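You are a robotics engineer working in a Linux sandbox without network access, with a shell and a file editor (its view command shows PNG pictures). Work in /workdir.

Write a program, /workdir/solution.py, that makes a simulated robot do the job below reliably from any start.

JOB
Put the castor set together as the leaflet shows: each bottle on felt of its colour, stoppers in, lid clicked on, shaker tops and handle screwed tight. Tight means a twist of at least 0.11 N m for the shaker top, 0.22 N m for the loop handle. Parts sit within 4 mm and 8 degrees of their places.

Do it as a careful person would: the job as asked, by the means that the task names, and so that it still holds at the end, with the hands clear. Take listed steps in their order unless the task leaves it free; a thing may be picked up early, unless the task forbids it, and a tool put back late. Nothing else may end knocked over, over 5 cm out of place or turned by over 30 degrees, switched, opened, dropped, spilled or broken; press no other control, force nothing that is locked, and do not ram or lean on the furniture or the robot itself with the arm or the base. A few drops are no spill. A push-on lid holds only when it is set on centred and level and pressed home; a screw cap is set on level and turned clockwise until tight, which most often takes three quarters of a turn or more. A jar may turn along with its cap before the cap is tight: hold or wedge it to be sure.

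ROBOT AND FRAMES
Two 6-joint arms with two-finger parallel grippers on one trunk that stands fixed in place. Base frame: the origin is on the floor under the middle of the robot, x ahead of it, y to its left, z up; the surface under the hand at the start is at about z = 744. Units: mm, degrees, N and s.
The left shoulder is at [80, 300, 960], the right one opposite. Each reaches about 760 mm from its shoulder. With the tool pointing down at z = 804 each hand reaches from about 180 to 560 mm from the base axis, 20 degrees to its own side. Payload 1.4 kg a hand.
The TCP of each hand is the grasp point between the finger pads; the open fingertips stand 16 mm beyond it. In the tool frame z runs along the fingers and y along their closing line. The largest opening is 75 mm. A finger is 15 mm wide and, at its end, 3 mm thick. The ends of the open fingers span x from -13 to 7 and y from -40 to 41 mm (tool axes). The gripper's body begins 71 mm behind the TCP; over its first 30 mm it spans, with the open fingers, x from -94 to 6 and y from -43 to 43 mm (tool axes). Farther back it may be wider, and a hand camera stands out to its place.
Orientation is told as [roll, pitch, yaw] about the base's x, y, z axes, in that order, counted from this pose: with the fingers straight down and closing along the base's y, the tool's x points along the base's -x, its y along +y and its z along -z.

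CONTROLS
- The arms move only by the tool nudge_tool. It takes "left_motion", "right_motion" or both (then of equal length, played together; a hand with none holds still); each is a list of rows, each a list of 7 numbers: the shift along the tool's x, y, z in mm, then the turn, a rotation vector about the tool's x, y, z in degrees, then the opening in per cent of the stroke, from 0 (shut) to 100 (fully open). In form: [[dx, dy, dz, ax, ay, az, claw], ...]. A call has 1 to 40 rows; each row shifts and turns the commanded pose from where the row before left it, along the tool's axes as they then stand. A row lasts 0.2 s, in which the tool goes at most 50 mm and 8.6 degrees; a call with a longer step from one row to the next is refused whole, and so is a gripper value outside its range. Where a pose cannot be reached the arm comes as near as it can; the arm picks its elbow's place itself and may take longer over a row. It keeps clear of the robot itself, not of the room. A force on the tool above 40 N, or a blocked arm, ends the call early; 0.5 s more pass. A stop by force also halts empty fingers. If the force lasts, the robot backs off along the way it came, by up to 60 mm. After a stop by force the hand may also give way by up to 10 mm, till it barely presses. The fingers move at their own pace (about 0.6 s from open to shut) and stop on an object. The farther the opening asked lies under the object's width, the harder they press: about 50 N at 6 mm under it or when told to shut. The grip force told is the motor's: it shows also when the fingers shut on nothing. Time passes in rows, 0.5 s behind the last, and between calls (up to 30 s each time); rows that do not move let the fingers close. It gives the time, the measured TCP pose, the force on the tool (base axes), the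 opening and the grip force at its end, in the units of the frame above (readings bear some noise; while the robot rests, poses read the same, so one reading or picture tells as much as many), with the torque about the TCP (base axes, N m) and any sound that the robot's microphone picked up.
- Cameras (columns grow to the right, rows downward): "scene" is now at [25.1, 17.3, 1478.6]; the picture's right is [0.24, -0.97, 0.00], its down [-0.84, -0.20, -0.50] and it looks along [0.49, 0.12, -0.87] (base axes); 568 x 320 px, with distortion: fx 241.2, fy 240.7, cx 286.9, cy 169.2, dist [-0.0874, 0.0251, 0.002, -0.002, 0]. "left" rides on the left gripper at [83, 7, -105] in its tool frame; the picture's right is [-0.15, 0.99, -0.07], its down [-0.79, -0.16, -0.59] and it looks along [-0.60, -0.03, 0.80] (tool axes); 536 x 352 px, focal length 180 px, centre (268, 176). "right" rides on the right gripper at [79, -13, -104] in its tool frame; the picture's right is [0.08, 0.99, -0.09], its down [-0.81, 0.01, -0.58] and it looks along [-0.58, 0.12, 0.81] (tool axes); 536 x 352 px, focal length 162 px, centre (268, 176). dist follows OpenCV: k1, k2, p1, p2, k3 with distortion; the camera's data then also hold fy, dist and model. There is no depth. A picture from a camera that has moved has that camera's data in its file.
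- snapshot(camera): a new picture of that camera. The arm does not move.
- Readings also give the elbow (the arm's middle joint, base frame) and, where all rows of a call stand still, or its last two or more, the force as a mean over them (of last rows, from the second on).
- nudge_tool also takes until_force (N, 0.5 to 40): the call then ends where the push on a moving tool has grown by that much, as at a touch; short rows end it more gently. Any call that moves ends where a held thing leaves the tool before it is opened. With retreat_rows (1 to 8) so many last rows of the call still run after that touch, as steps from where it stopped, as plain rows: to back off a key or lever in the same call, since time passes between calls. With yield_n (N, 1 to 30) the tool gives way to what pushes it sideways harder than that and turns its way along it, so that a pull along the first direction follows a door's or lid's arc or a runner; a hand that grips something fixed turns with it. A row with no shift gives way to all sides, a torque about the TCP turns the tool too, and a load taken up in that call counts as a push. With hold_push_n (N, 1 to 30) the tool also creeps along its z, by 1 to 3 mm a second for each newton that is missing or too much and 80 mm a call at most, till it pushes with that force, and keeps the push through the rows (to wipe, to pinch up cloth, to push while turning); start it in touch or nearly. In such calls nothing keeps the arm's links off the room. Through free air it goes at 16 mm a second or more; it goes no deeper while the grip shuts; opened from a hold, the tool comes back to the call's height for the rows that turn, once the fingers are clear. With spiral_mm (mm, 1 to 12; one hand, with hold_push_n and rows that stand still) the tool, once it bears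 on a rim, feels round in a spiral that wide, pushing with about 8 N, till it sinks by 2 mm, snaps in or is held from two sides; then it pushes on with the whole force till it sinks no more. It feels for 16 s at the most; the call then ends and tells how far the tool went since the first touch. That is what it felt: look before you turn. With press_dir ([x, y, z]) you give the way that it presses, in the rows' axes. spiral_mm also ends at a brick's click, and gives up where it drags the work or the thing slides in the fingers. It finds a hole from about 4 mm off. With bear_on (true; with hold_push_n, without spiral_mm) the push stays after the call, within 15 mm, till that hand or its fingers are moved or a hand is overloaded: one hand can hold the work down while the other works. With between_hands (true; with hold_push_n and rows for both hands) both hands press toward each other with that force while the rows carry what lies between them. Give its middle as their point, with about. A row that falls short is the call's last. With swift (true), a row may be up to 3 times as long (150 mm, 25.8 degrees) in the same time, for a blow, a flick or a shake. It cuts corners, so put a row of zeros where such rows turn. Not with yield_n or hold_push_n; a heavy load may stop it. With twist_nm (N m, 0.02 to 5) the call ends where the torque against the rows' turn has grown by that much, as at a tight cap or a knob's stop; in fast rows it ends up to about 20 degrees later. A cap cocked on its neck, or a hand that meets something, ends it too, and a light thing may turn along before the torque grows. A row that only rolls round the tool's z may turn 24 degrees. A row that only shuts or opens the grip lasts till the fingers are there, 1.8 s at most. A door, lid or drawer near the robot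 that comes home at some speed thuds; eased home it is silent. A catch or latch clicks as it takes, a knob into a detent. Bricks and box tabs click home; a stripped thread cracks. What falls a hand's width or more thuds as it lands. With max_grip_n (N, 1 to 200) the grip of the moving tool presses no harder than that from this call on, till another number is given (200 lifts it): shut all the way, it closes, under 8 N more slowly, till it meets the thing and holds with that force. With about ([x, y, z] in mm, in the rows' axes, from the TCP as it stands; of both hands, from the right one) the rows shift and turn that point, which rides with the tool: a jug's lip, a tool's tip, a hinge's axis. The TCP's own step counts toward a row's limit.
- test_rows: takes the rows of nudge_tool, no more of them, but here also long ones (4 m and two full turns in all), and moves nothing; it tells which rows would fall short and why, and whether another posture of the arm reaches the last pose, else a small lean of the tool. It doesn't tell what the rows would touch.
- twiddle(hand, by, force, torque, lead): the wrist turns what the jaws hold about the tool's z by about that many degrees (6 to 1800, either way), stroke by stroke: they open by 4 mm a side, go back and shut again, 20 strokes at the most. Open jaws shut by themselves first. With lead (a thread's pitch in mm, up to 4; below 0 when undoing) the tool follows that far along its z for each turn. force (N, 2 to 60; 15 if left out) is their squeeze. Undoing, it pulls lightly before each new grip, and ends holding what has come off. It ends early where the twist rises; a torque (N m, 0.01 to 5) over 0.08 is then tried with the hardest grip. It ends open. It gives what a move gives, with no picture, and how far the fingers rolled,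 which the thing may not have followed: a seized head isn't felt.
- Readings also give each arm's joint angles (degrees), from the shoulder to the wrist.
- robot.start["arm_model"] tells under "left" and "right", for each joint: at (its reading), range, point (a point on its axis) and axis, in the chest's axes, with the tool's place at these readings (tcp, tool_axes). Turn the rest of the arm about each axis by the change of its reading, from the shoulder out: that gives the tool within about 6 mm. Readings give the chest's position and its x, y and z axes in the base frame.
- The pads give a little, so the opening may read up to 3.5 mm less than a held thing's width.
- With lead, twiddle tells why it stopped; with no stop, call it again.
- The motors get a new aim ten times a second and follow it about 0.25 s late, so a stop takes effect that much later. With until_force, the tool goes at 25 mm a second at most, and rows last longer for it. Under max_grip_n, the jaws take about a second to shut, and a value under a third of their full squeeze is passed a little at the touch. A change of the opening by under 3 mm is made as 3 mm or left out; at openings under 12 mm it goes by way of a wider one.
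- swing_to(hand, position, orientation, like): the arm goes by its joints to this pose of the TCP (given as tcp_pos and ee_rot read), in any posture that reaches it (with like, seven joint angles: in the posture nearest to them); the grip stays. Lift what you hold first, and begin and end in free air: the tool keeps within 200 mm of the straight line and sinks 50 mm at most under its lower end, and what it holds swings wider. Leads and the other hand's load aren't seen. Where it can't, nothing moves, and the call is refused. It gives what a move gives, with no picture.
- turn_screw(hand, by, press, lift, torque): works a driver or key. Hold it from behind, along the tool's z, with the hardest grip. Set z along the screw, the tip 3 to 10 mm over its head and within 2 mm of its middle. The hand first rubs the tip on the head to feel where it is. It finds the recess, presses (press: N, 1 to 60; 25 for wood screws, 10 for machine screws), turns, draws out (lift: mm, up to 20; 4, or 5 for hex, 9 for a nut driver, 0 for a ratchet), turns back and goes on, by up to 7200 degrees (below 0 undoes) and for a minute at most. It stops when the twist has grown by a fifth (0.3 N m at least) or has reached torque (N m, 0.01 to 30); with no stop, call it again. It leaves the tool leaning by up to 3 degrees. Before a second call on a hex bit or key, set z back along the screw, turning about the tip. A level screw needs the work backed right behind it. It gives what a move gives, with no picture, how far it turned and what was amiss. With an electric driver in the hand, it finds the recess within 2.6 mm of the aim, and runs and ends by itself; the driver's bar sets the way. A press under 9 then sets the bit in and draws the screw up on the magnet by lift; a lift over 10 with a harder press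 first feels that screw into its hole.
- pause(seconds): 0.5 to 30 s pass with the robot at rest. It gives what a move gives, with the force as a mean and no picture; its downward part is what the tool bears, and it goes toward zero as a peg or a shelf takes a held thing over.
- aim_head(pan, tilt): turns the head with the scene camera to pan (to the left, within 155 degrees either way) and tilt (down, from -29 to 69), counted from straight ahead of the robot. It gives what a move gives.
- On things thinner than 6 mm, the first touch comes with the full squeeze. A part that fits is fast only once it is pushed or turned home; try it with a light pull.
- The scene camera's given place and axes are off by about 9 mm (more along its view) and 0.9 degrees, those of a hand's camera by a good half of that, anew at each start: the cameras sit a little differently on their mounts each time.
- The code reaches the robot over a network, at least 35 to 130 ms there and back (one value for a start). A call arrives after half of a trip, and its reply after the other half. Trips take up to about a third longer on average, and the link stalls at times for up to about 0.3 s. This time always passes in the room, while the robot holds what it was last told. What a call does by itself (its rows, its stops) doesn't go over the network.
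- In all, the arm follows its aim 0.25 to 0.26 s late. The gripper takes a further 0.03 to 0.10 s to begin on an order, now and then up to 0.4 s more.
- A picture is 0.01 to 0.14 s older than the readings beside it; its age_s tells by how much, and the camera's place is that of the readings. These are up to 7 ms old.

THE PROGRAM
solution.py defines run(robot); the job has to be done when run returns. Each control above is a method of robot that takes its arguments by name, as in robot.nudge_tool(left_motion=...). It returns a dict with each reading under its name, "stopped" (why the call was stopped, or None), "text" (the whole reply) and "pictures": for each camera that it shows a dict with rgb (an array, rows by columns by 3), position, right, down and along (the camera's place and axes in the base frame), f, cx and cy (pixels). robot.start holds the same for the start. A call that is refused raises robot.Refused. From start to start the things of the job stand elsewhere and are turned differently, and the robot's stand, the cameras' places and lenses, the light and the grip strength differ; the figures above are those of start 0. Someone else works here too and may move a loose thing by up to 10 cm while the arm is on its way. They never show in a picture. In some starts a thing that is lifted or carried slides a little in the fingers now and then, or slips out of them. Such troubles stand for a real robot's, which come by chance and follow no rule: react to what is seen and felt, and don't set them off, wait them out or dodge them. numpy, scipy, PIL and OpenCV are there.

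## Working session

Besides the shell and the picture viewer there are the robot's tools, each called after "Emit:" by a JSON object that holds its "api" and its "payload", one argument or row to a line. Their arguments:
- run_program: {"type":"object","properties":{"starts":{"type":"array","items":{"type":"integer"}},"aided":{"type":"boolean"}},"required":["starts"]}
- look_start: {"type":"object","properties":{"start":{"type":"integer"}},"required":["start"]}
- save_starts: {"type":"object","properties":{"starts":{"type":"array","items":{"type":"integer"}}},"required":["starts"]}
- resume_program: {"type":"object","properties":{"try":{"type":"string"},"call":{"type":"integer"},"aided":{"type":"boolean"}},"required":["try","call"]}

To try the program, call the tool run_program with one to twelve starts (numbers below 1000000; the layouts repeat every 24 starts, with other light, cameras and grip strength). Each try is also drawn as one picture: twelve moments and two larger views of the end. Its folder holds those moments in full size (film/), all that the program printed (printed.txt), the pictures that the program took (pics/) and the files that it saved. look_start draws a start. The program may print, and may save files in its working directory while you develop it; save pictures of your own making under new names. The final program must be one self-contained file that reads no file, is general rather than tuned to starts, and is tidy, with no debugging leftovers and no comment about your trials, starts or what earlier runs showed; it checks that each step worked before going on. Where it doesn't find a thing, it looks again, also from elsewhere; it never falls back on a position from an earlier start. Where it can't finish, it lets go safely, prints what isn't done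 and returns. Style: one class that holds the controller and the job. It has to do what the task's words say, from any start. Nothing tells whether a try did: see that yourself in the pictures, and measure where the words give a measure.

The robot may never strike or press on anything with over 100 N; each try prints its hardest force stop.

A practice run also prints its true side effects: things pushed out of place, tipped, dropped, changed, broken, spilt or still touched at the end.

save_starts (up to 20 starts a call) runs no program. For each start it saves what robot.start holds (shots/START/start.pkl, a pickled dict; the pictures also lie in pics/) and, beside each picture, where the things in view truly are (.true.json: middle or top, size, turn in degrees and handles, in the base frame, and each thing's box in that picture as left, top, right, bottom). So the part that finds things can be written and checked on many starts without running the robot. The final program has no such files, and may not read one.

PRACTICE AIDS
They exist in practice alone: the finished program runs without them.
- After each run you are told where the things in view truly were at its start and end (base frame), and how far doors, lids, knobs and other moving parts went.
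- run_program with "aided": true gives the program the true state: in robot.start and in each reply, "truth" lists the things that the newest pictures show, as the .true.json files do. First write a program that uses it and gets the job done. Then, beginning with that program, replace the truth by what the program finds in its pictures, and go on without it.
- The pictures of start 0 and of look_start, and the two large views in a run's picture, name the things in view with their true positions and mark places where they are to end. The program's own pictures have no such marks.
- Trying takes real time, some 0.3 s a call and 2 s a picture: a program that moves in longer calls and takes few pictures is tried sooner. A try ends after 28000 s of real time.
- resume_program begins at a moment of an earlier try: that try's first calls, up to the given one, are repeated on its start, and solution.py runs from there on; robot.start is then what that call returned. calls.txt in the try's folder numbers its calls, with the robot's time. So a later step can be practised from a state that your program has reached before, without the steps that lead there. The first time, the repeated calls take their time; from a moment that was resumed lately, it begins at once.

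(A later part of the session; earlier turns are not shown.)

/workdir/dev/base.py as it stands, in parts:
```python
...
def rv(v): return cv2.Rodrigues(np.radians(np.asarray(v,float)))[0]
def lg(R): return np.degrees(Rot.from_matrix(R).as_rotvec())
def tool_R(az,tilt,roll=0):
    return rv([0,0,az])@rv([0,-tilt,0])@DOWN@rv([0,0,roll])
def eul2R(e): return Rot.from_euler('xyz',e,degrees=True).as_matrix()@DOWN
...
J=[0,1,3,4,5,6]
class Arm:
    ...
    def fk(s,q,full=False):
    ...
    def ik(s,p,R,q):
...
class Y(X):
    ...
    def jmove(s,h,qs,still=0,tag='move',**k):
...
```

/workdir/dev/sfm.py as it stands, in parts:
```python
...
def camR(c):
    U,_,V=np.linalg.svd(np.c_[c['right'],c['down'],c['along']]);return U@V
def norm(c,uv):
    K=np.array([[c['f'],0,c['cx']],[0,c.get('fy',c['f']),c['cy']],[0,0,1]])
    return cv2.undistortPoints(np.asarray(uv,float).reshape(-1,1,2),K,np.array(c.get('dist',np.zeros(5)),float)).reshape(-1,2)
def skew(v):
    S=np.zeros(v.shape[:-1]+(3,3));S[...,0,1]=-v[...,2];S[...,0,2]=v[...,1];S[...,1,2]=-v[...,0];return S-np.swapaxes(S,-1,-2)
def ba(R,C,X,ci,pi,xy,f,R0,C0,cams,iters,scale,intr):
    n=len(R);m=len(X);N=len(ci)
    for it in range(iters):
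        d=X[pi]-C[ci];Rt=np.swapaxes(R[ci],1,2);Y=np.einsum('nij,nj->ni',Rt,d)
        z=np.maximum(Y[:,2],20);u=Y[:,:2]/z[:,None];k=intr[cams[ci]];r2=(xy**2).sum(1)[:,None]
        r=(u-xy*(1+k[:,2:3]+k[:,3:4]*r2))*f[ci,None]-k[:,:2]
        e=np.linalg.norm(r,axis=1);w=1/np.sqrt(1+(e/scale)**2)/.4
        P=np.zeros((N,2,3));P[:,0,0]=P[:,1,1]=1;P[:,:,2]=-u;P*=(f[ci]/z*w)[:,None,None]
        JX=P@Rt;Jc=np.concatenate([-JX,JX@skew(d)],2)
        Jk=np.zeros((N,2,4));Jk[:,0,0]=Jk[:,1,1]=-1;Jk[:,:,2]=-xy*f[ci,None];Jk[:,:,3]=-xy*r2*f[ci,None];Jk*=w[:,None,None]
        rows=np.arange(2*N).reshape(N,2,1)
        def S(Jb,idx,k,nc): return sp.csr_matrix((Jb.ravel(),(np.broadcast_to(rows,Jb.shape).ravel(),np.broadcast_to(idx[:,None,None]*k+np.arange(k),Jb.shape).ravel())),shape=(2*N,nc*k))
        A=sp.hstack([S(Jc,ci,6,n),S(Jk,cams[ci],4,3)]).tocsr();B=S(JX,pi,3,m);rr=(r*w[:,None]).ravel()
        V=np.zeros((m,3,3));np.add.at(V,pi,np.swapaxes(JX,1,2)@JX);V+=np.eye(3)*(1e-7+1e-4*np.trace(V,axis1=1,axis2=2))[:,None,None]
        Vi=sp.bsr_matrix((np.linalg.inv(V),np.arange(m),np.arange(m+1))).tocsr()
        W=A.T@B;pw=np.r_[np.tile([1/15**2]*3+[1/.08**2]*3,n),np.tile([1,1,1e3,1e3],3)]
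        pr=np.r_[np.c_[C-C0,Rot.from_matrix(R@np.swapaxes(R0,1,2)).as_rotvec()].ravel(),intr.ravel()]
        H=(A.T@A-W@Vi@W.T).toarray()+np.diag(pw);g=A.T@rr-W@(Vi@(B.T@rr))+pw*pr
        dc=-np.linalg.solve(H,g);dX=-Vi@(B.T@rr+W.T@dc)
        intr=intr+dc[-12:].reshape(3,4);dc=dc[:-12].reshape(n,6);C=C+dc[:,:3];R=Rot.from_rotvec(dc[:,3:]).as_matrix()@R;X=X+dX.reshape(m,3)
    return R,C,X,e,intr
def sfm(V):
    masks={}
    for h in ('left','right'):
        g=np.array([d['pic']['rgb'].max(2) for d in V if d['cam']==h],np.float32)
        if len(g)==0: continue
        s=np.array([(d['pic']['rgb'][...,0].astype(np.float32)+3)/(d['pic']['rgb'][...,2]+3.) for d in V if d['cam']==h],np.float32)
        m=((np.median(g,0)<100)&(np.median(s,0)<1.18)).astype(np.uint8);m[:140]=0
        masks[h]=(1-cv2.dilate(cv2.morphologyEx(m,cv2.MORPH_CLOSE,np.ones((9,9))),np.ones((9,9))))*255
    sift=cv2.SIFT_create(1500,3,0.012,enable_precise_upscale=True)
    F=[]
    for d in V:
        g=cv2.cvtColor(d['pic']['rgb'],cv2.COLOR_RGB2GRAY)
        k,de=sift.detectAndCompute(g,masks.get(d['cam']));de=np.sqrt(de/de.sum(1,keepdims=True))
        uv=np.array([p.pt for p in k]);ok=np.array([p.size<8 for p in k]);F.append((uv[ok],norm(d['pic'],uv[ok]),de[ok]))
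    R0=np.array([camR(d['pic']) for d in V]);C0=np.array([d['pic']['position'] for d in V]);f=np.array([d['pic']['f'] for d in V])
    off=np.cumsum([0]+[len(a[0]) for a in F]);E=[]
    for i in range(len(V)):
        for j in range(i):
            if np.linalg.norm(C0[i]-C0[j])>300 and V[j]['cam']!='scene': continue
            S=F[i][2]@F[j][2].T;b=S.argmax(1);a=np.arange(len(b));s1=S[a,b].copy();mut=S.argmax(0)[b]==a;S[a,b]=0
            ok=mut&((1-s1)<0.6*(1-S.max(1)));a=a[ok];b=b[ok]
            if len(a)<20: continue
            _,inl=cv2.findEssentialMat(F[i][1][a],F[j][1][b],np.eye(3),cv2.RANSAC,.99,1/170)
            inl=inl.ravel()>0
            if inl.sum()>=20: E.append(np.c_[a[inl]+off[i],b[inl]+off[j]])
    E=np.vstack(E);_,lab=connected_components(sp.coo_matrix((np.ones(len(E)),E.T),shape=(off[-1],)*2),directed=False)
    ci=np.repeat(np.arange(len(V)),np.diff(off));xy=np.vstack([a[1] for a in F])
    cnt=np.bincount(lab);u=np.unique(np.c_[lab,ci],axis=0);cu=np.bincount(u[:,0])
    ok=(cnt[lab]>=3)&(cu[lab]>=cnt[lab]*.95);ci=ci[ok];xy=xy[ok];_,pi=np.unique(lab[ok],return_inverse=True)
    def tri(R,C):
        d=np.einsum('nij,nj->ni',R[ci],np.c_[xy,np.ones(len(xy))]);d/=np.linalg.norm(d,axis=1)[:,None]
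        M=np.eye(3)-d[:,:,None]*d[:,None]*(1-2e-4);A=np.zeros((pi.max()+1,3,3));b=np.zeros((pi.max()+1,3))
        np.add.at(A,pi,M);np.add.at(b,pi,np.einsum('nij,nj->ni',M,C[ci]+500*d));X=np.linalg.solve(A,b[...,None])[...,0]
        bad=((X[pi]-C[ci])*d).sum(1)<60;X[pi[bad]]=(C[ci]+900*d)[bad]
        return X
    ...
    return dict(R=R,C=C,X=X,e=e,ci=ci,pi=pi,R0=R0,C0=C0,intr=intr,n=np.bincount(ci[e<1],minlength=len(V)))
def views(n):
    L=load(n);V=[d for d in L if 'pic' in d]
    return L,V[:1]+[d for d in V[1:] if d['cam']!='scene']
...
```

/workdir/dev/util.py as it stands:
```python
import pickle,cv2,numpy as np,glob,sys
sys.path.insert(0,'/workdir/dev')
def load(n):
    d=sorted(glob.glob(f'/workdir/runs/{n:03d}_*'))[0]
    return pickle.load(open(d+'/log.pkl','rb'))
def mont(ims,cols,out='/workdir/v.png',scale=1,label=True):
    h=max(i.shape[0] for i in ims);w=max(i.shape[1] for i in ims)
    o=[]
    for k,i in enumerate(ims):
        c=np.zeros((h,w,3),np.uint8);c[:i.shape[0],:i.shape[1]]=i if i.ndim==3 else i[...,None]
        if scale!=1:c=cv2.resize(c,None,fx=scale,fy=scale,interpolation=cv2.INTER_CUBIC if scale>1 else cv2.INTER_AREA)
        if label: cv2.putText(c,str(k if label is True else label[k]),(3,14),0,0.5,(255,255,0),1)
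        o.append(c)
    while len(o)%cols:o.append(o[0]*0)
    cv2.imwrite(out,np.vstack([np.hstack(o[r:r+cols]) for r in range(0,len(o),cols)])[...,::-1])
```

```bash
cd /workdir/dev; sed -i 's/r=(u-xy\*(1+k\[:,2:3\]+k\[:,3:4\]\*r2))/r=(u*(1-k[:,2:3]-k[:,3:4]*r2)-xy)/; s/cv2.SIFT_create(1500,3,0.012/cv2.SIFT_create(2500,3,0.008/; s/<0.6\*/<0.66*/; s/>=20: E/>=16: E/' sfm.py; time python3 sfm.py 6
cat > a1.py <<'E'
from sfm import *
n=int(sys.argv[1]);L,V=views(n);s=pickle.load(open(f'sfm{n}.pkl','rb'))
A={h:Arm(L[0]['arm_model'][h],L[0]['chest position']) for h in ('left','right')}
D=[]
for i,d in enumerate(V):
    h=d['cam']
    if h=='scene' or s['n'][i]<100: continue
    p=np.array(d[h+'_tcp_pos']);R=eul2R(d[h+'_ee_rot']);q=A[h].ik(p,R,np.array(d[h+'_joint angles'])[J])[0]
    _,_,P,ax=A[h].fk(q,True)
    ms=[(1.3,(P[1]+P[2])/2,2),(1.0,(P[2]+P[3])/2,3),(.47,P[3]*.3+P[4]*.7,4),(.4,P[5],5),(.7,p+R@[-35,0,-95],6)]
    tau=np.array([sum(np.cross(c-P[j],[0,0,-9.81e-3*m])@ax[j] for m,c,k in ms if j<k) for j in range(6)])
    D.append(dict(h=h,q=q,tc=R.T@(s['C0'][i]-p),Rc=R.T@s['R0'][i],C=s['C'][i],R=s['R'][i],tau=tau,dq=d['qc'][h]-q,n=s['n'][i]))
def res(x,mode,pr=False):
    G=rv(x[:3]);o=[]
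    for d in D:
        y=x[7:][30*(d['h']=='right'):][:30]
        dq=y[:6]+y[12:18]*d['tau']*(mode>0)+y[18:24]*np.tanh(d['tau']/.03)*(mode>1)+y[24:30]*np.sign(d['dq'])*(mode>2)
        p,R=A[d['h']].fk(d['q']+dq)
        e=np.r_[G@(d['C']-[400,0,1000])*(1+x[6]/100)+[400,0,1000]+x[3:6]-(p+R@(d['tc']+y[6:9])),4*lg(G@d['R']@(R@rv(y[9:12])@d['Rc']).T)]
        o.append(e)
        if pr: print(d['h'][0],d['n'],d['q'].round(0),d['tau'][3:],e[:3],e[3:]/4)
    return np.r_[np.ravel(o),x*.05]
for mode in range(4):
    r=least_squares(res,np.zeros(67),args=(mode,),loss='soft_l1',max_nfev=15)
    print(mode,r.x[:7],np.sqrt((r.fun[:-67].reshape(-1,6)**2).mean(0))/[1,1,1,4,4,4],np.median(abs(r.fun[:-67].reshape(-1,6)),0)/[1,1,1,4,4,4]);print(r.x[7:].reshape(2,30)[:,:12+6*mode])
E
python3 a1.py 6
```

```text
1983 10109 2554.5562598979827 0.0
1983 10109 12540.099321001857 0.0
1983 10109 5536.990834123294 0.00850727074883767
1983 10109 1627.6789489784792 0.06321100009892175
[[ -2.29  -1.66 -49.54 -28.26]
 [ -0.4   -2.57 -50.33 -16.4 ]
 [  0.09   0.78 -31.36  -3.75]]
[ 6 11 11 12  3  4  9 15 14  5 18  7 11  7  6 16 12  9  7  9 18  8 12  4 10  7  7  3  8  6  8  4  7 14 14 18 13 10 15  5 11  4  6 10  2  1  2  2  6  7  0  1  6  2  6  9 12 15  0 10  2  8 11  3  6 10
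  1 14  3  9  7  3  6  9 10  5 13  4 11  6  3]
0 [0. 0. 0. 0. 0. 0. 0.] [nan nan nan nan nan nan] [nan nan nan nan nan nan]
[[0. 0. 0. 0. 0. 0. 0. 0. 0. 0. 0. 0.]
 [0. 0. 0. 0. 0. 0. 0. 0. 0. 0. 0. 0.]]
1 [0. 0. 0. 0. 0. 0. 0.] [nan nan nan nan nan nan] [nan nan nan nan nan nan]
[[0. 0. 0. 0. 0. 0. 0. 0. 0. 0. 0. 0. 0. 0. 0. 0. 0. 0.]
 [0. 0. 0. 0. 0. 0. 0. 0. 0. 0. 0. 0. 0. 0. 0. 0. 0. 0.]]
2 [0. 0. 0. 0. 0. 0. 0.] [nan nan nan nan nan nan] [nan nan nan nan nan nan]
[[0. 0. 0. 0. 0. 0. 0. 0. 0. 0. 0. 0. 0. 0. 0. 0. 0. 0. 0. 0. 0. 0. 0. 0.]
 [0. 0. 0. 0. 0. 0. 0. 0. 0. 0. 0. 0. 0. 0. 0. 0. 0. 0. 0. 0. 0. 0. 0. 0.]]
3 [0. 0. 0. 0. 0. 0. 0.] [nan nan nan nan nan nan] [nan nan nan nan nan nan]
[[0. 0. 0. 0. 0. 0. 0. 0. 0. 0. 0. 0. 0. 0. 0. 0. 0. 0. 0. 0. 0. 0. 0. 0. 0. 0. 0. 0. 0. 0.]
 [0. 0. 0. 0. 0. 0. 0. 0. 0. 0. 0. 0. 0. 0. 0. 0. 0. 0. 0. 0. 0. 0. 0. 0. 0. 0. 0. 0. 0. 0.]]
real	5m7.052s
user	7m55.806s
sys	0m0.587s
/workdir/dev/a1.py:25: RuntimeWarning: Mean of empty slice.
  print(mode,r.x[:7],np.sqrt((r.fun[:-67].reshape(-1,6)**2).mean(0))/[1,1,1,4,4,4],np.median(abs(r.fun[:-67].reshape(-1,6)),0)/[1,1,1,4,4,4]);print(r.x[7:].reshape(2,30)[:,:12+6*mode])
numpy/_core/_methods.py:136: RuntimeWarning: invalid value encountered in divide
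  ret = um.true_divide(
numpy/_core/fromnumeric.py:3860: RuntimeWarning: Mean of empty slice.
  return _methods._mean(a, axis=axis, dtype=dtype,
```

```bash
cd /workdir/dev; python3 - <<'E'
s=open('sfm.py').read()
a=s.index('def ba(');b=s.index('def sfm(')
s=s[:a]+'''def ba(R,C,X,ci,pi,xy,f,R0,C0,an,iters,scale,fix=False):
    n=len(R);m=len(X);N=len(ci);Ra=R0[an][pi];Ca=C0[an][pi]
    for it in range(iters):
        M=np.concatenate([Ra[:,:,:2],(Ca-C[ci])[:,:,None]/1000],2)
        d=np.einsum('nij,nj->ni',M,X[pi])+Ra[:,:,2];Rt=np.swapaxes(R[ci],1,2);Y=np.einsum('nij,nj->ni',Rt,d)
        z=np.maximum(Y[:,2],.1);u=Y[:,:2]/z[:,None];r=(u-xy)*f[ci,None]
        e=np.linalg.norm(r,axis=1);w=(Y[:,2]>.1)/np.sqrt(1+(e/scale)**2)/scale
        P=np.zeros((N,2,3));P[:,0,0]=P[:,1,1]=1;P[:,:,2]=-u;P*=(f[ci]/z*w)[:,None,None]
        Jd=P@Rt;JX=Jd@M;Jc=np.concatenate([-Jd*X[pi,2,None,None]/1000,Jd@skew(d)],2);r=r*w[:,None]
        V=np.zeros((m,3,3));np.add.at(V,pi,np.swapaxes(JX,1,2)@JX);V+=np.eye(3)*2;Vi=np.linalg.inv(V)
        W=np.zeros((n,m,6,3));np.add.at(W,(ci,pi),np.swapaxes(Jc,1,2)@JX)
        U=np.zeros((n,6,6));np.add.at(U,ci,np.swapaxes(Jc,1,2)@Jc)
        gc=np.zeros((n,6));np.add.at(gc,ci,np.einsum('nij,ni->nj',Jc,r));gx=np.zeros((m,3));np.add.at(gx,pi,np.einsum('nij,ni->nj',JX,r))
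        WV=(W@Vi).transpose(0,2,1,3).reshape(6*n,-1);W=W.transpose(0,2,1,3).reshape(6*n,-1)
        pw=np.tile([1/10**2]*3+[1/.06**2]*3,n)*(1e6 if fix else 1)
        pr=np.c_[C-C0,Rot.from_matrix(R@np.swapaxes(R0,1,2)).as_rotvec()].ravel()
        dc=-np.linalg.solve(sp.block_diag(U).toarray()-WV@W.T+np.diag(pw),gc.ravel()-WV@gx.ravel()+pw*pr)
        X=X-np.einsum('nij,nj->ni',Vi,gx+(W.T@dc).reshape(m,3));X[:,2]=np.clip(X[:,2],0,12)
        dc=dc.reshape(n,6);C=C+dc[:,:3];R=Rot.from_rotvec(dc[:,3:]).as_matrix()@R
    return R,C,X,e
'''+s[b:]
a=s.index('    def tri(');b=s.index('def views')
s=s[:a]+'''    first=np.unique(pi,return_index=True)[1];an=ci[first];X=np.c_[xy[first],np.full(len(an),2.)]
    R,C=R0,C0
    for sc in (30,10,3,1,.4):
        R,C,X,e=ba(R,C,X,ci,pi,xy,f,R0,C0,an,8,sc,sc==30);print(len(X),len(e),np.median(e),(e<1).mean())
    X=C0[an]+np.einsum('nij,nj->ni',R0[an],np.c_[X[:,:2],np.ones(len(X))])*1000/np.maximum(X[:,2:],.01)
    return dict(R=R,C=C,X=X,e=e,ci=ci,pi=pi,xy=xy,R0=R0,C0=C0,n=np.bincount(ci[e<1],minlength=len(V)))
'''+s[b:]
s=s.replace('cv2.RANSAC,.99,1/170','cv2.USAC_FAST,.99,1/170').replace("            inl=inl.ravel()>0","            if inl is None: continue\n            inl=inl.ravel()>0")
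open('sfm.py','w').write(s)
E
export OPENBLAS_NUM_THREADS=1; time python3 sfm.py 6; time python3 a1.py 6
```

```text
1986 9981 4.364983791160091 0.049694419396854025
1986 9981 0.7855741412217571 0.5929265604648832
1986 9981 0.4562504131335569 0.7589419897805831
1986 9981 0.3656687727408395 0.7882977657549344
1986 9981 0.28387844162448883 0.7699629295661757
[ 37 117 149 145  76 152 121 123  68  52 139 133 169 102 211 145 162 108  74  92 106 190 129 126 116 130 130  64 149 148 142 129 141 139 135 157 113  86 147  71 109  45  65  70  29  35 110  24  24
  27  44  27 155  17  31 119  51 149  33  91  49  97  65  64 117  51  74  53  88 128  33  60 143 118 108  31  54  46  43  75  10]
0 [-0.47  2.27  1.28 -2.73  1.88 -6.58  3.68] [0.62 0.88 0.87 0.14 0.16 0.19] [0.34 0.65 0.75 0.09 0.09 0.15]
[[-1.22  0.41  0.82  2.61 -1.63  1.28 -3.16  1.88  3.86 -0.78 -0.17  0.24]
 [ 0.92  0.22  0.53  1.79  0.3  -2.27  5.32 -0.36  3.19  0.61  0.41  1.18]]
1 [-0.58  2.32  1.21 -3.99  1.34 -6.87  3.7 ] [0.59 0.82 0.81 0.12 0.13 0.19] [0.39 0.62 0.65 0.08 0.11 0.15]
[[-1.11 -0.14  0.    2.56 -1.7   0.46 -2.56  0.08  5.63 -0.73 -0.23 -0.65 -0.    0.04  0.14  0.56  0.55  1.69]
 [ 1.03 -1.16 -0.61  2.07  0.49 -1.69  5.96 -1.55  5.65  0.49  0.27  0.76 -0.    0.11  0.19  0.51  1.31 -1.12]]
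2 [-0.55  2.44  1.23 -3.98  1.35 -8.59  3.75] [0.56 0.85 0.83 0.12 0.12 0.18] [0.35 0.59 0.7  0.07 0.09 0.16]
[[-1.12 -0.03 -0.14  2.4  -1.73  0.92 -2.51  1.06  6.12 -0.74 -0.25 -0.21  0.    0.04  0.21  0.45  0.53 -0.02 -0.   -0.03 -0.14  0.14  0.01  0.27]
 [ 1.   -0.52 -0.23  0.73  0.42 -2.01  6.59 -0.45  5.51  0.3   0.53  1.07 -0.    0.1   0.21  0.55 -3.16  0.07  0.   -0.52 -0.23  0.8   0.38 -0.44]]
3 [-0.54  2.53  1.06 -4.27  1.37 -7.98  3.57] [0.35 0.38 0.45 0.07 0.08 0.07] [0.25 0.25 0.23 0.04 0.04 0.05]
[[-1.1  -0.04  0.62  2.66 -1.81  0.58 -3.22  0.52  5.6  -0.74 -0.46 -0.39  0.    0.05 -0.08  0.53  0.25 -0.05  0.   -0.04  0.62  0.09 -0.01  0.03 -0.14 -0.12 -0.03 -0.06 -0.16 -0.08]
 [ 0.75 -0.1  -0.23  0.87  0.48 -0.61  6.21 -0.84  3.19  0.38  0.29 -0.45 -0.    0.08  0.1   0.41 -1.08 -0.04  0.   -0.1  -0.23  0.94  0.14 -0.36 -0.17 -0.1  -0.02 -0.08 -0.13 -0.05]]
real	0m59.251s
user	1m0.459s
sys	0m0.388s

real	0m31.523s
user	0m31.416s
sys	0m0.064s
```

```bash
cd /workdir; cat > dev/e3.py <<'E'
def run(robot):
    x=Y(robot); rng=np.random.default_rng(0); H=('left','right'); out=[]
    D=np.array([.33,1.5,1.05,1.15,.97,.6])
    def both(paths,still=0):
        k={}
        for h in H:
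            rows=[]
            for q in paths[h]:
                p,R=x.A[h].fk(q); p0,R0=x.cmd[h]
                rows.append([*map(float,R0.T@(p-p0)),*map(float,lg(R0.T@R)),100]); x.cmd[h]=(p,R); x.qc[h]=q
            k[h+'_motion']=rows+[[0]*6+[100]]*still
        r=robot.nudge_tool(**k); x.last=r
        if r['stopped'] or 'reach' in r['text']: print('!!',r['text'])
    for ip,(r,z,tl) in enumerate([(380,950,0),(560,950,25)]):
        Q={}
        for h,sg in zip(H,(1,-1)):
            Q[h]=x.A[h].ik(np.array([r,300*sg,z],float),tool_R(0,tl),x.qc[h])[0]; x.jmove(h,[Q[h]],2)
        for ty in 'A'*20+'B'*40+'C'*30+'D'*15+'E'*15:
            q0={h:x.q(h) for h in H}; P={}; par={}
            for h in H:
                s=np.sign(Q[h]-q0[h]+rng.normal(size=6)*1.0)
                if ty=='A':
                    e=s*rng.uniform(1,5,6); P[h]=[q0[h]+e*t+s*D for t in (.1,.4,.7,.9,1)]; par[h]=e
                if ty=='B':
                    k=s*rng.uniform(.9,2.6,6); P[h]=[q0[h],q0[h]+k*D*[1,.9,1,.9,1,1],q0[h]]; par[h]=k*D*[1,.9,1,.9,1,1]
                    if np.linalg.norm(lg(x.A[h].fk(P[h][1])[1].T@x.A[h].fk(q0[h])[1]))>8.4 or np.linalg.norm(x.A[h].fk(P[h][1])[0]-x.A[h].fk(q0[h])[0])>49: par[h]*=.7; P[h][1]=q0[h]+par[h]
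                if ty=='C':
                    e=s*rng.uniform(-.1,.9,6); P[h]=[q0[h]]+[q0[h]+e+s*D]*3+[q0[h]+e]; par[h]=e+s*D
                if ty in 'DE':
                    e=s*rng.uniform(0,1,6); am=np.linspace(1.9,1,11) if ty=='D' else np.linspace(2.3,1,27)
                    P[h]=[q0[h]+e]+[q0[h]+e+(-1)**i*a*D*[1.3,1,-1,.0+1.0,1,1] for i,a in enumerate(am)]+[q0[h]+e]; par[h]=e
            if ty in 'DE':
                old=robot.nudge_tool
                k={}
                for h in H:
                    rows=[]
                    for q in P[h]:
                        p,R=x.A[h].fk(q); p0,R0=x.cmd[h]
                        rows.append([*map(float,R0.T@(p-p0)),*map(float,lg(R0.T@R)),100]); x.cmd[h]=(p,R); x.qc[h]=q
                    k[h+'_motion']=rows
                t0=x.last['time_s']; x.last=robot.nudge_tool(swift=True,**k)
            else: t0=x.last['time_s']; both(P,2 if ty=='A' else 0)
            for h in H: out.append((ip,ty,h,par[h],x.q(h)-q0[h],x.last['time_s']-t0))
    pickle.dump(out,open('log.pkl','wb'))
E
cat dev/base.py dev/e3.py > solution.py
```

```text
(no output)
```

Emit:
{"api": "run_program", "payload": {
  "starts": [1]
}}

```text
start 1: the program crashed; ended at 18 s after 10 calls; force stops 0; side effects: none; picture: runs/007_start1/film.png
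truly, at the start (base frame, mm): castor stand middle [584.0, -10.0, 790.0], turned -17.0 degrees; bottle frame middle [514.0, -273.0, 761.0], turned -74.0 degrees; red vinegar bottle middle [729.0, 247.0, 801.0], turned 9.0 degrees; yellow oil bottle middle [324.0, 214.0, 801.0], turned 44.0 degrees; green pepper shaker middle [322.0, 326.0, 794.0], turned -20.0 degrees; white salt shaker middle [561.0, 222.0, 794.0], turned 68.0 degrees; blue mustard jar middle [512.0, 325.0, 790.0], turned -105.0 degrees; glass stopper middle [371.0, -184.0, 769.0], turned 2.0 degrees; glass stopper middle [560.0, -387.0, 769.0], turned 85.0 degrees; shaker top middle [432.0, 283.0, 758.0], turned -23.0 degrees; shaker top middle [363.0, -73.0, 758.0], turned -168.0 degrees; mustard lid middle [663.0, 224.0, 764.0], turned 117.0 degrees; loop handle middle [738.0, -215.0, 757.0], turned 11.0 degrees
truly, at the end (base frame, mm): castor stand middle [584.0, -10.0, 790.0], turned -17.0 degrees; bottle frame middle [514.0, -273.0, 761.0], turned -74.0 degrees; red vinegar bottle middle [729.0, 247.0, 801.0], turned 9.0 degrees; yellow oil bottle middle [324.0, 214.0, 801.0], turned 44.0 degrees; green pepper shaker middle [322.0, 326.0, 794.0], turned -20.0 degrees; white salt shaker middle [561.0, 222.0, 794.0], turned 68.0 degrees; blue mustard jar middle [512.0, 325.0, 790.0], turned -105.0 degrees; glass stopper middle [371.0, -184.0, 769.0], turned 2.0 degrees; glass stopper middle [560.0, -387.0, 769.0], turned 85.0 degrees; shaker top middle [432.0, 283.0, 758.0], turned -23.0 degrees; shaker top middle [363.0, -73.0, 758.0], turned -168.0 degrees; mustard lid middle [663.0, 224.0, 764.0], turned 117.0 degrees; loop handle middle [738.0, -215.0, 757.0], turned 11.0 degrees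; stopper holder middle [655.0, -267.0, 761.0], turned -74.0 degrees
Traceback (most recent call last):
  File "solution.py", line 124, in run
    else: t0=x.last['time_s']; both(P,2 if ty=='A' else 0)
                               ~~~~^^^^^^^^^^^^^^^^^^^^^^^
  File "solution.py", line 94, in both
    r=robot.nudge_tool(**k); x.last=r
Refused: row 1 steps farther than a row can; nothing moved
```

```bash
cd /workdir/dev; cat >> util.py <<'E'
def scat(sets,xr,yr,title='',W=300,H=220,gx=.5,gy=.5):
    im=np.full((H,W,3),255,np.uint8)
    f=lambda x,y:(int((x-xr[0])/(xr[1]-xr[0])*W),int(H-(y-yr[0])/(yr[1]-yr[0])*H))
    for x in np.arange(np.ceil(xr[0]/gx)*gx,xr[1],gx): cv2.line(im,f(x,yr[0]),f(x,yr[1]),(90,)*3 if abs(x)<1e-6 else (215,)*3)
    for y in np.arange(np.ceil(yr[0]/gy)*gy,yr[1],gy): cv2.line(im,f(xr[0],y),f(xr[1],y),(90,)*3 if abs(y)<1e-6 else (215,)*3)
    for (xs,ys),c in zip(sets,[(255,0,0),(0,0,255),(255,150,0),(0,170,0),(0,0,0),(200,0,200)]*9):
        for x,y in zip(xs,ys): cv2.circle(im,f(x,y),2,c,-1)
    cv2.rectangle(im,(0,0),(W-1,H-1),(0,0,0));cv2.putText(im,title,(3,14),0,.45,(0,0,0));return im
E
python3 - <<'E'
from util import *
L=load(7);D=np.array([.33,1.5,1.05,1.15,.97,.6]);ims=[]
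for ty in 'ABCDE':
    print(ty,np.mean([o[5] for o in L if o[1]==ty]))
    for j in range(6):
        S=[]
        for ip in (0,1):
            for h in ('left','right'):
                a=np.array([(o[3][j],o[4][j]) for o in L if o[:3]==(ip,ty,h)])
                S.append((a[:,0],a[:,1]-(a[:,0] if ty in 'ADE' else 0)))
        r={'A':5,'B':D[j]*2.7,'C':D[j]+1,'D':1.1,'E':1.1}[ty]
        ims.append(scat(S,(-r,r),(-1.2,1.2),f'{ty} j{j+1}',gy=.2))
mont(ims,6,label=False)
E
```

```text
Traceback (most recent call last):
  File "<stdin>", line 2, in <module>
  File "/workdir/dev/util.py", line 5, in load
    return pickle.load(open(d+'/log.pkl','rb'))
                       ~~~~^^^^^^^^^^^^^^^^^^^
FileNotFoundError: [Errno 2] No such file or directory: '/workdir/runs/007_start1/log.pkl'
```

View /workdir/v.png

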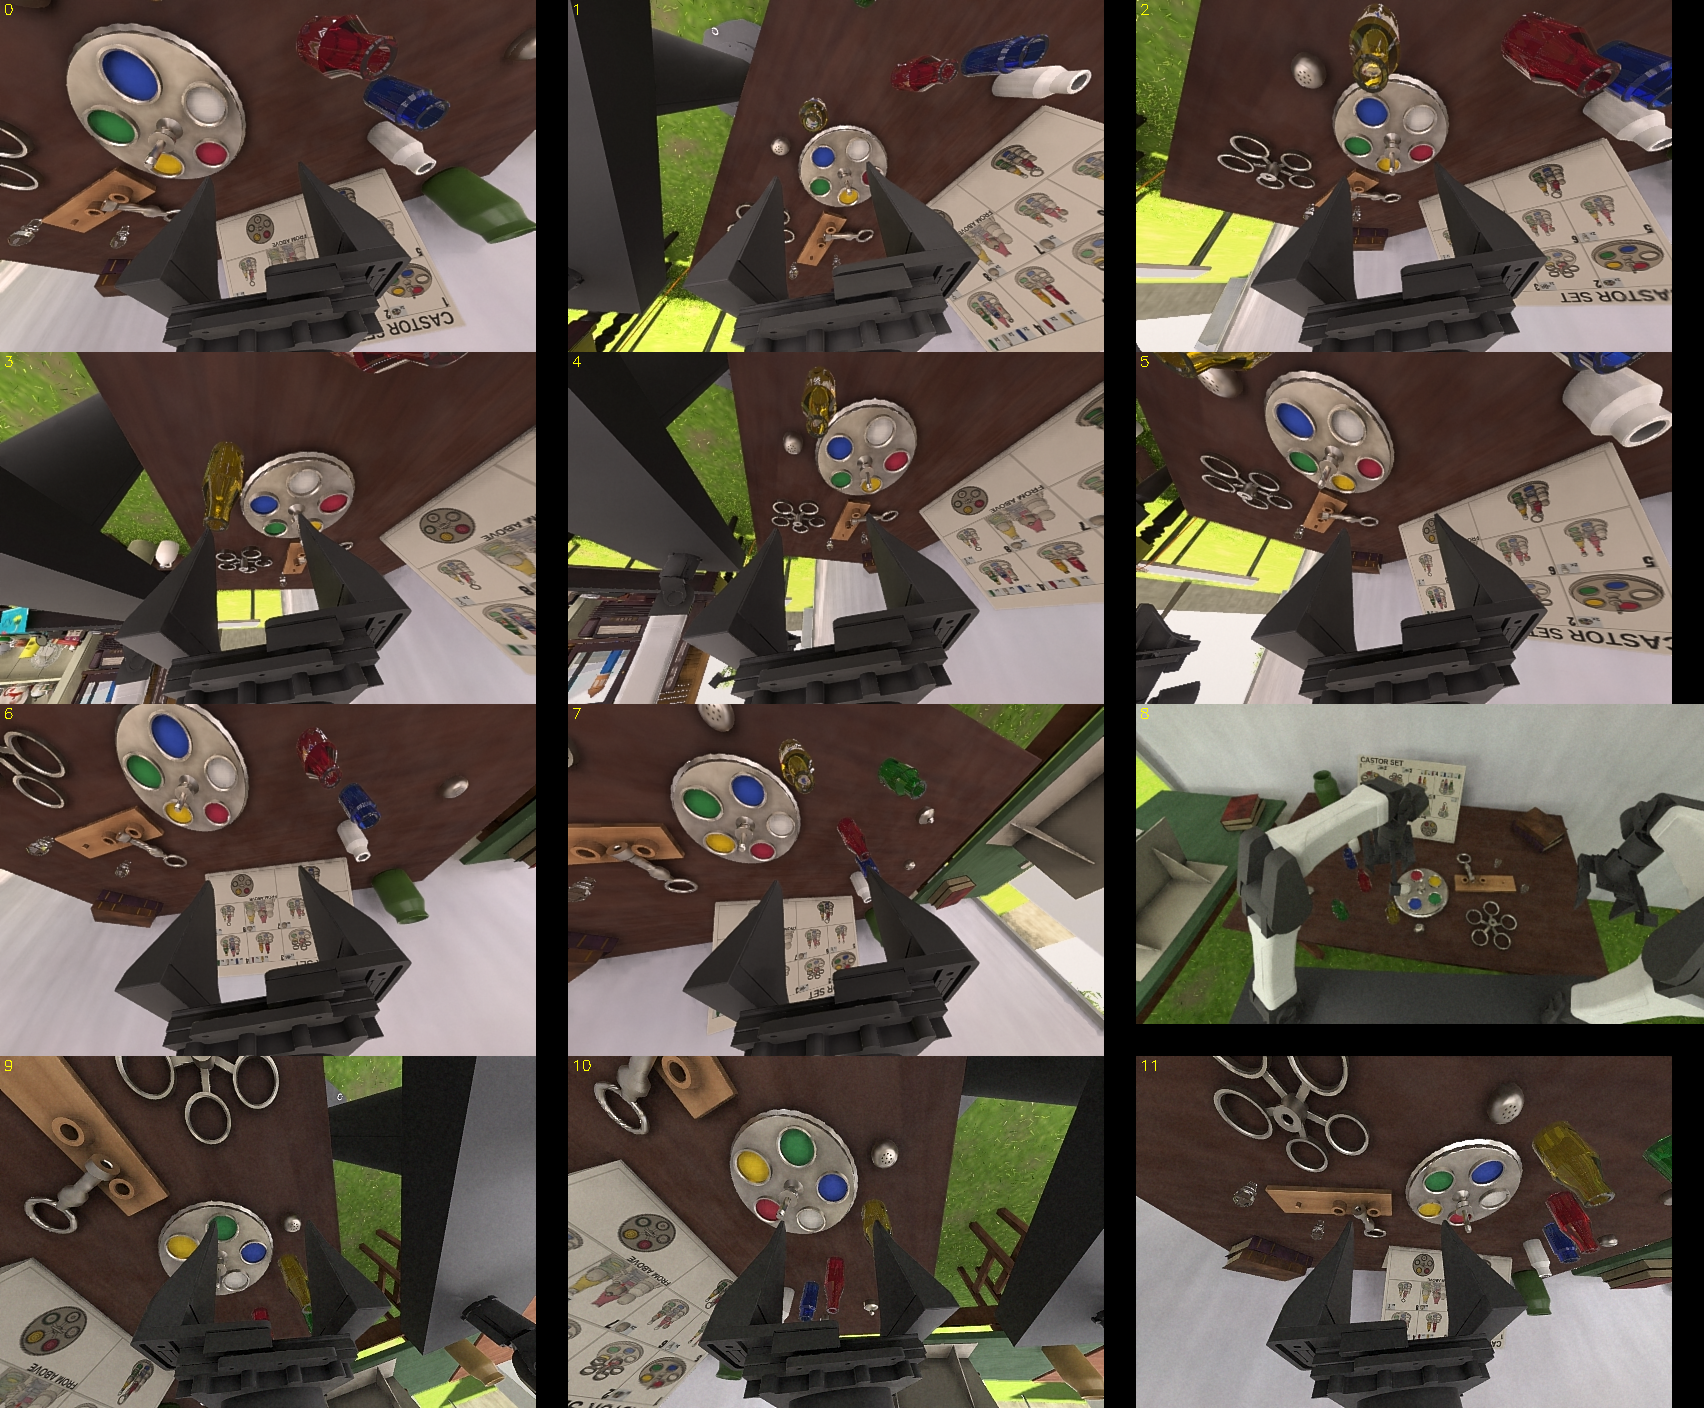

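```bash
cd /workdir; sed -i 's/r=robot.nudge_tool(\*\*k); x.last=r/r=robot.nudge_tool(swift=any(np.linalg.norm(a[:3])>49 or np.linalg.norm(a[3:6])>8.5 for v in k.values() for a in v),**k); x.last=r/; s/P\[h\]=\[q0\[h\]+e\*t+s\*D for/P[h]=[q0[h]]+[q0[h]+e*t+s*D for/' dev/e3.py; cat dev/base.py dev/e3.py > solution.py
```

```text
(no output)
```

Emit:
{"api": "run_program", "payload": {
  "starts": [1],
  "aided": true
}}

```text
start 1: the program ran to its end; ended at 585 s after 244 calls; force stops 0; side effects: none; picture: runs/008_start1/film.png
truly, at the start (base frame, mm): castor stand middle [584.0, -10.0, 790.0], turned -17.0 degrees; bottle frame middle [514.0, -273.0, 761.0], turned -74.0 degrees; red vinegar bottle middle [729.0, 247.0, 801.0], turned 9.0 degrees; yellow oil bottle middle [324.0, 214.0, 801.0], turned 44.0 degrees; green pepper shaker middle [322.0, 326.0, 794.0], turned -20.0 degrees; white salt shaker middle [561.0, 222.0, 794.0], turned 68.0 degrees; blue mustard jar middle [512.0, 325.0, 790.0], turned -105.0 degrees; glass stopper middle [371.0, -184.0, 769.0], turned 2.0 degrees; glass stopper middle [560.0, -387.0, 769.0], turned 85.0 degrees; shaker top middle [432.0, 283.0, 758.0], turned -23.0 degrees; shaker top middle [363.0, -73.0, 758.0], turned -168.0 degrees; mustard lid middle [663.0, 224.0, 764.0], turned 117.0 degrees; loop handle middle [738.0, -215.0, 757.0], turned 11.0 degrees
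truly, at the end (base frame, mm): castor stand middle [584.0, -10.0, 790.0], turned -17.0 degrees; bottle frame middle [514.0, -273.0, 761.0], turned -74.0 degrees; red vinegar bottle middle [729.0, 247.0, 801.0], turned 9.0 degrees; yellow oil bottle middle [324.0, 214.0, 801.0], turned 44.0 degrees; green pepper shaker middle [322.0, 326.0, 794.0], turned -20.0 degrees; white salt shaker middle [561.0, 222.0, 794.0], turned 68.0 degrees; blue mustard jar middle [512.0, 325.0, 790.0], turned -105.0 degrees; glass stopper middle [371.0, -184.0, 769.0], turned 2.0 degrees; glass stopper middle [560.0, -387.0, 769.0], turned 85.0 degrees; shaker top middle [432.0, 283.0, 758.0], turned -23.0 degrees; shaker top middle [363.0, -73.0, 758.0], turned -168.0 degrees; mustard lid middle [663.0, 224.0, 764.0], turned 117.0 degrees; loop handle middle [738.0, -215.0, 757.0], turned 11.0 degrees; stopper holder middle [655.0, -267.0, 761.0], turned -74.0 degrees; green glazed jar middle [818.0, 460.0, 820.0], turned -44.0 degrees; leaflet middle [883.0, -44.0, 879.0], turned -72.0 degrees
```

```bash
cd /workdir/dev; rm ../v.png; cat > a2.py <<'E'
from util import *
L=load(8);D=np.array([.33,1.5,1.05,1.15,.97,.6]);ims=[]
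for ty in 'ABCDE':
    print(ty,np.mean([o[5] for o in L if o[1]==ty]))
    for j in range(6):
        S=[]
        for ip in (0,1):
            for h in ('left','right'):
                a=np.array([(o[3][j],o[4][j]) for o in L if o[:3]==(ip,ty,h)])
                S.append((a[:,0],a[:,1]-(a[:,0] if ty in 'ADE' else 0)))
        r={'A':5,'B':D[j]*2.7,'C':D[j]+1,'D':1.1,'E':1.1}[ty]
        ims.append(scat(S,(-r,r),(-1.2,1.2),f'{ty} j{j+1}',gy=.2))
mont(ims,6,label=False)
E
python3 a2.py
```

```text
A 2.2375
B 1.25
C 1.6299999999999997
D 3.2366666666666672
E 6.440000000000001
```

View /workdir/v.png

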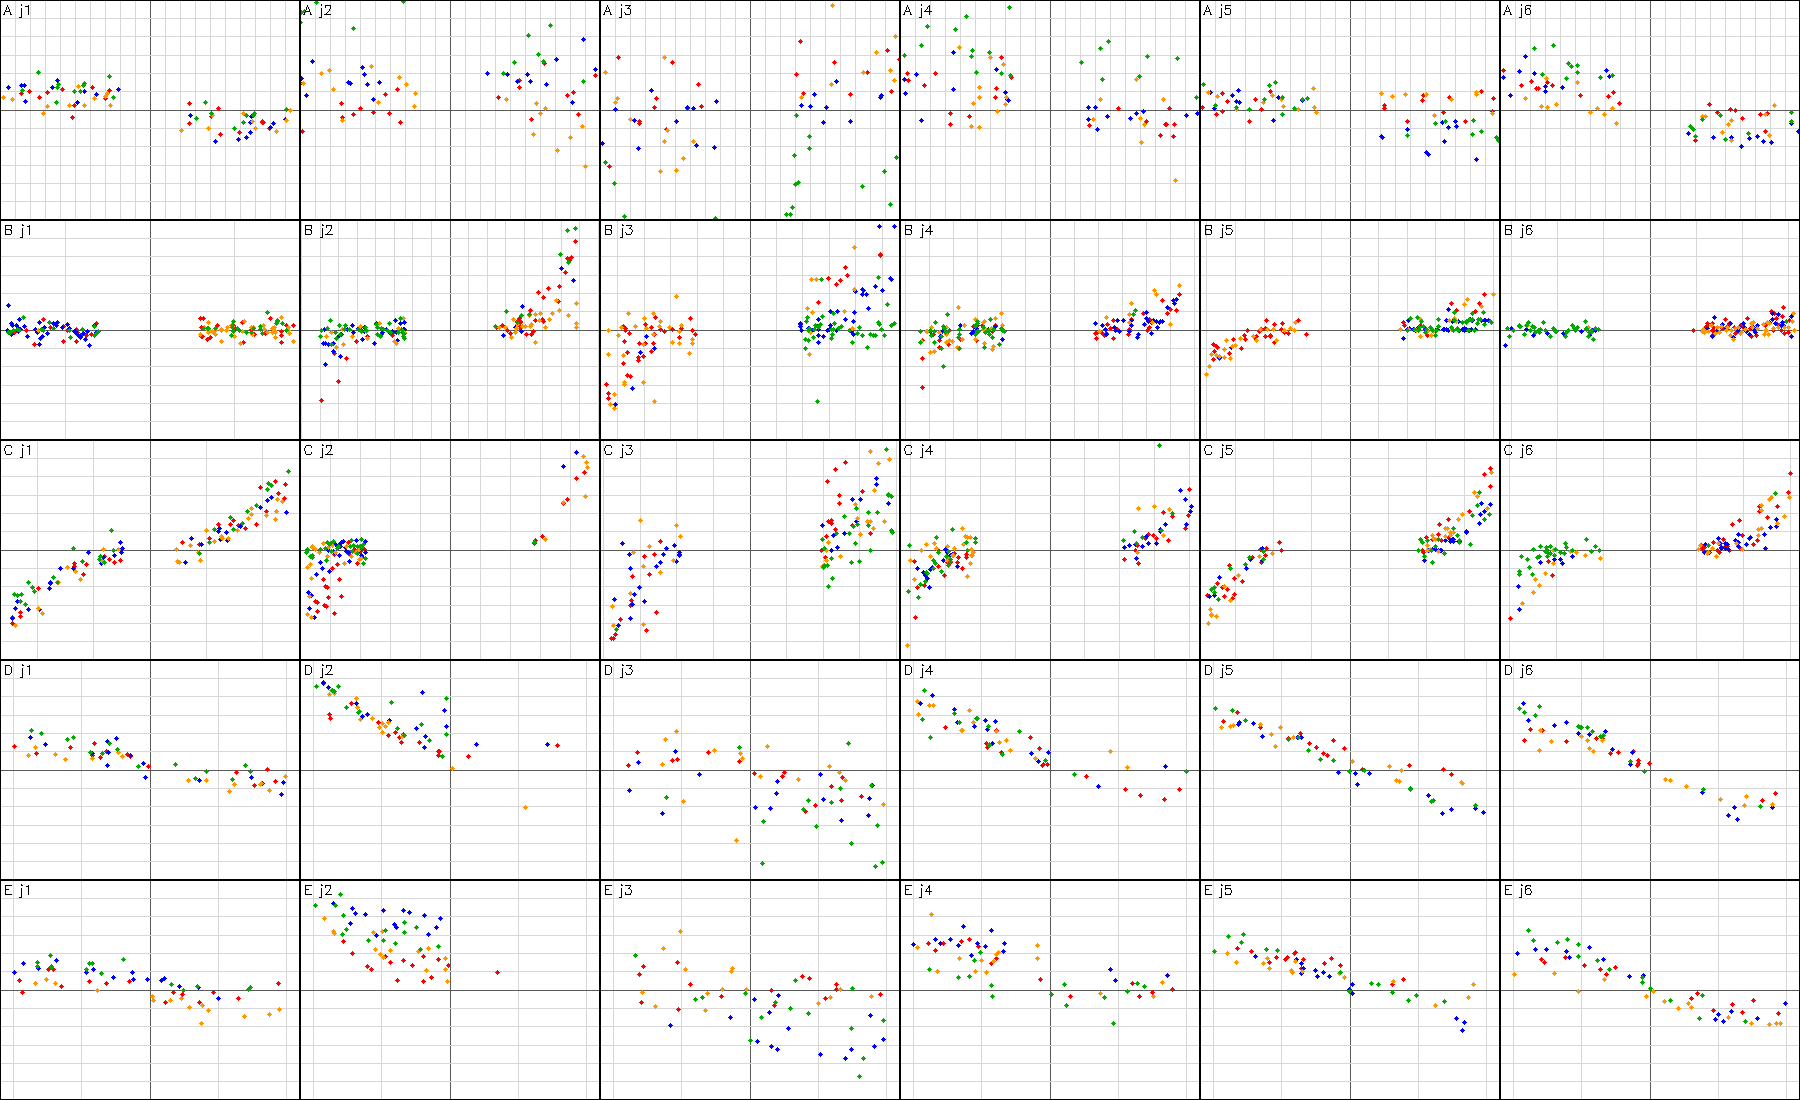

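```bash
cd /workdir; cat > dev/e4.py <<'E'
def run(robot):
    x=Y(robot); H=('left','right'); out=[]
    D=np.array([.33,1.5,1.05,1.15,.97,.6])
    def both(paths,still=0):
        k={}
        for h in H:
            rows=[]
            for q in paths[h]:
                p,R=x.A[h].fk(q); p0,R0=x.cmd[h]
                rows.append([*map(float,R0.T@(p-p0)),*map(float,lg(R0.T@R)),100]); x.cmd[h]=(p,R); x.qc[h]=q
            k[h+'_motion']=rows+[[0]*6+[100]]*still
        x.last=robot.nudge_tool(**k)
    Q={}
    for h,sg in zip(H,(1,-1)):
        Q[h]=x.A[h].ik(np.array([450,230*sg,920],float),tool_R(-10*sg,15),x.qc[h])[0]; x.jmove(h,[Q[h]],2)
    for js in ((0,1),(2,3),(4,5)):
        seq={}
        for h,j in zip(H,js):
            up=D[j]*.6+np.arange(20)*.1
            seq[h]=np.r_[-D[j]-1,-1+up,-1+up[-1]-D[j]-up,0]
        for i in range(42):
            both({h:[Q[h]+np.eye(6)[j]*seq[h][i]] for h,j in zip(H,js)},2)
            for h,j in zip(H,js):
                c=robot.snapshot(camera=h)['pictures'][h]
                out.append((j,h,x.qc[h],{k:v for k,v in x.last.items() if k.startswith(h)},dict(c)))
    pickle.dump((robot.start['arm_model'],out),open('log.pkl','wb'))
E
cat dev/base.py dev/e4.py > solution.py
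```

```text
(no output)
```

Emit:
{"api": "run_program", "payload": {
  "starts": [1],
  "aided": true
}}

```text
start 1: the program ran to its end; ended at 187 s after 380 calls; force stops 0; side effects: none; picture: runs/009_start1/film.png
truly, at the start (base frame, mm): castor stand middle [584.0, -10.0, 790.0], turned -17.0 degrees; bottle frame middle [514.0, -273.0, 761.0], turned -74.0 degrees; red vinegar bottle middle [729.0, 247.0, 801.0], turned 9.0 degrees; yellow oil bottle middle [324.0, 214.0, 801.0], turned 44.0 degrees; green pepper shaker middle [322.0, 326.0, 794.0], turned -20.0 degrees; white salt shaker middle [561.0, 222.0, 794.0], turned 68.0 degrees; blue mustard jar middle [512.0, 325.0, 790.0], turned -105.0 degrees; glass stopper middle [371.0, -184.0, 769.0], turned 2.0 degrees; glass stopper middle [560.0, -387.0, 769.0], turned 85.0 degrees; shaker top middle [432.0, 283.0, 758.0], turned -23.0 degrees; shaker top middle [363.0, -73.0, 758.0], turned -168.0 degrees; mustard lid middle [663.0, 224.0, 764.0], turned 117.0 degrees; loop handle middle [738.0, -215.0, 757.0], turned 11.0 degrees
truly, at the end (base frame, mm): castor stand middle [584.0, -10.0, 790.0], turned -17.0 degrees; bottle frame middle [514.0, -273.0, 761.0], turned -74.0 degrees; red vinegar bottle middle [729.0, 247.0, 801.0], turned 9.0 degrees; yellow oil bottle middle [324.0, 214.0, 801.0], turned 44.0 degrees; green pepper shaker middle [322.0, 326.0, 794.0], turned -20.0 degrees; white salt shaker middle [561.0, 222.0, 794.0], turned 68.0 degrees; blue mustard jar middle [512.0, 325.0, 790.0], turned -105.0 degrees; glass stopper middle [371.0, -184.0, 769.0], turned 2.0 degrees; glass stopper middle [560.0, -387.0, 769.0], turned 85.0 degrees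; shaker top middle [432.0, 283.0, 758.0], turned -23.0 degrees; shaker top middle [363.0, -73.0, 758.0], turned -168.0 degrees; mustard lid middle [663.0, 224.0, 764.0], turned 117.0 degrees; loop handle middle [738.0, -215.0, 757.0], turned 11.0 degrees; stopper holder middle [655.0, -267.0, 761.0], turned -74.0 degrees
```

```bash
cd /workdir/dev; rm ../v.png; cat > a3.py <<'E'
from sfm import *
M,L=load(9);ims=[];im2=[]
for j in range(6):
    O=[o for o in L if o[0]==j][:-1];h=O[0][1];A=Arm(M[h])
    q0=np.array(O[0][3][h+'_joint angles'])[J];p,R,P,ax=A.fk(q0,True);v=np.radians(np.cross(ax[j],p-P[j]))
    qm=np.array([(np.array(o[3][h+'_tcp_pos'])-O[0][3][h+'_tcp_pos'])@v/(v@v) for o in O])
    qr=np.array([o[3][h+'_joint angles'][J[j]] for o in O])-q0[j]
    qc=np.array([o[2][j] for o in O])-q0[j]
    c=O[0][4];g0=cv2.cvtColor(c['rgb'],7);m=np.zeros_like(g0);m[:150]=255;m[:,:90]=255;m[:,-90:]=255
    p0=cv2.goodFeaturesToTrack(g0,200,.03,6,mask=m);d=np.c_[norm(c,p0),np.ones(len(p0))]@camR(c).T
    Xw=c['position']+d*((760-c['position'][2])/np.minimum(d[:,2:],-.1));ok=(Xw[:,0]>270)&(Xw[:,0]<850)&(abs(Xw[:,1])<500);Xw=Xw[ok];p0=p0[ok]
    Rj=rv(ax[j]);Yc=(Xw-(P[j]+Rj@(c['position']-P[j])))@(Rj@camR(c));fl=(Yc[:,:2]/Yc[:,2:]-norm(c,p0))*c['f']
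    qt=[np.median(((cv2.calcOpticalFlowPyrLK(g0,cv2.cvtColor(o[4]['rgb'],7),p0,None)[0]-p0)[:,0]*fl).sum(1)/(fl**2).sum(1)) for o in O]
    t=np.arange(len(O))
    ims.append(scat([(t,qc),(t,qm),(t,qr),(t,qt)],(0,42),(-3,3),f'j{j+1}',600,500,5,.2))
mont(ims,3,label=False)
E
python3 a3.py
```

```text
(no output)
```

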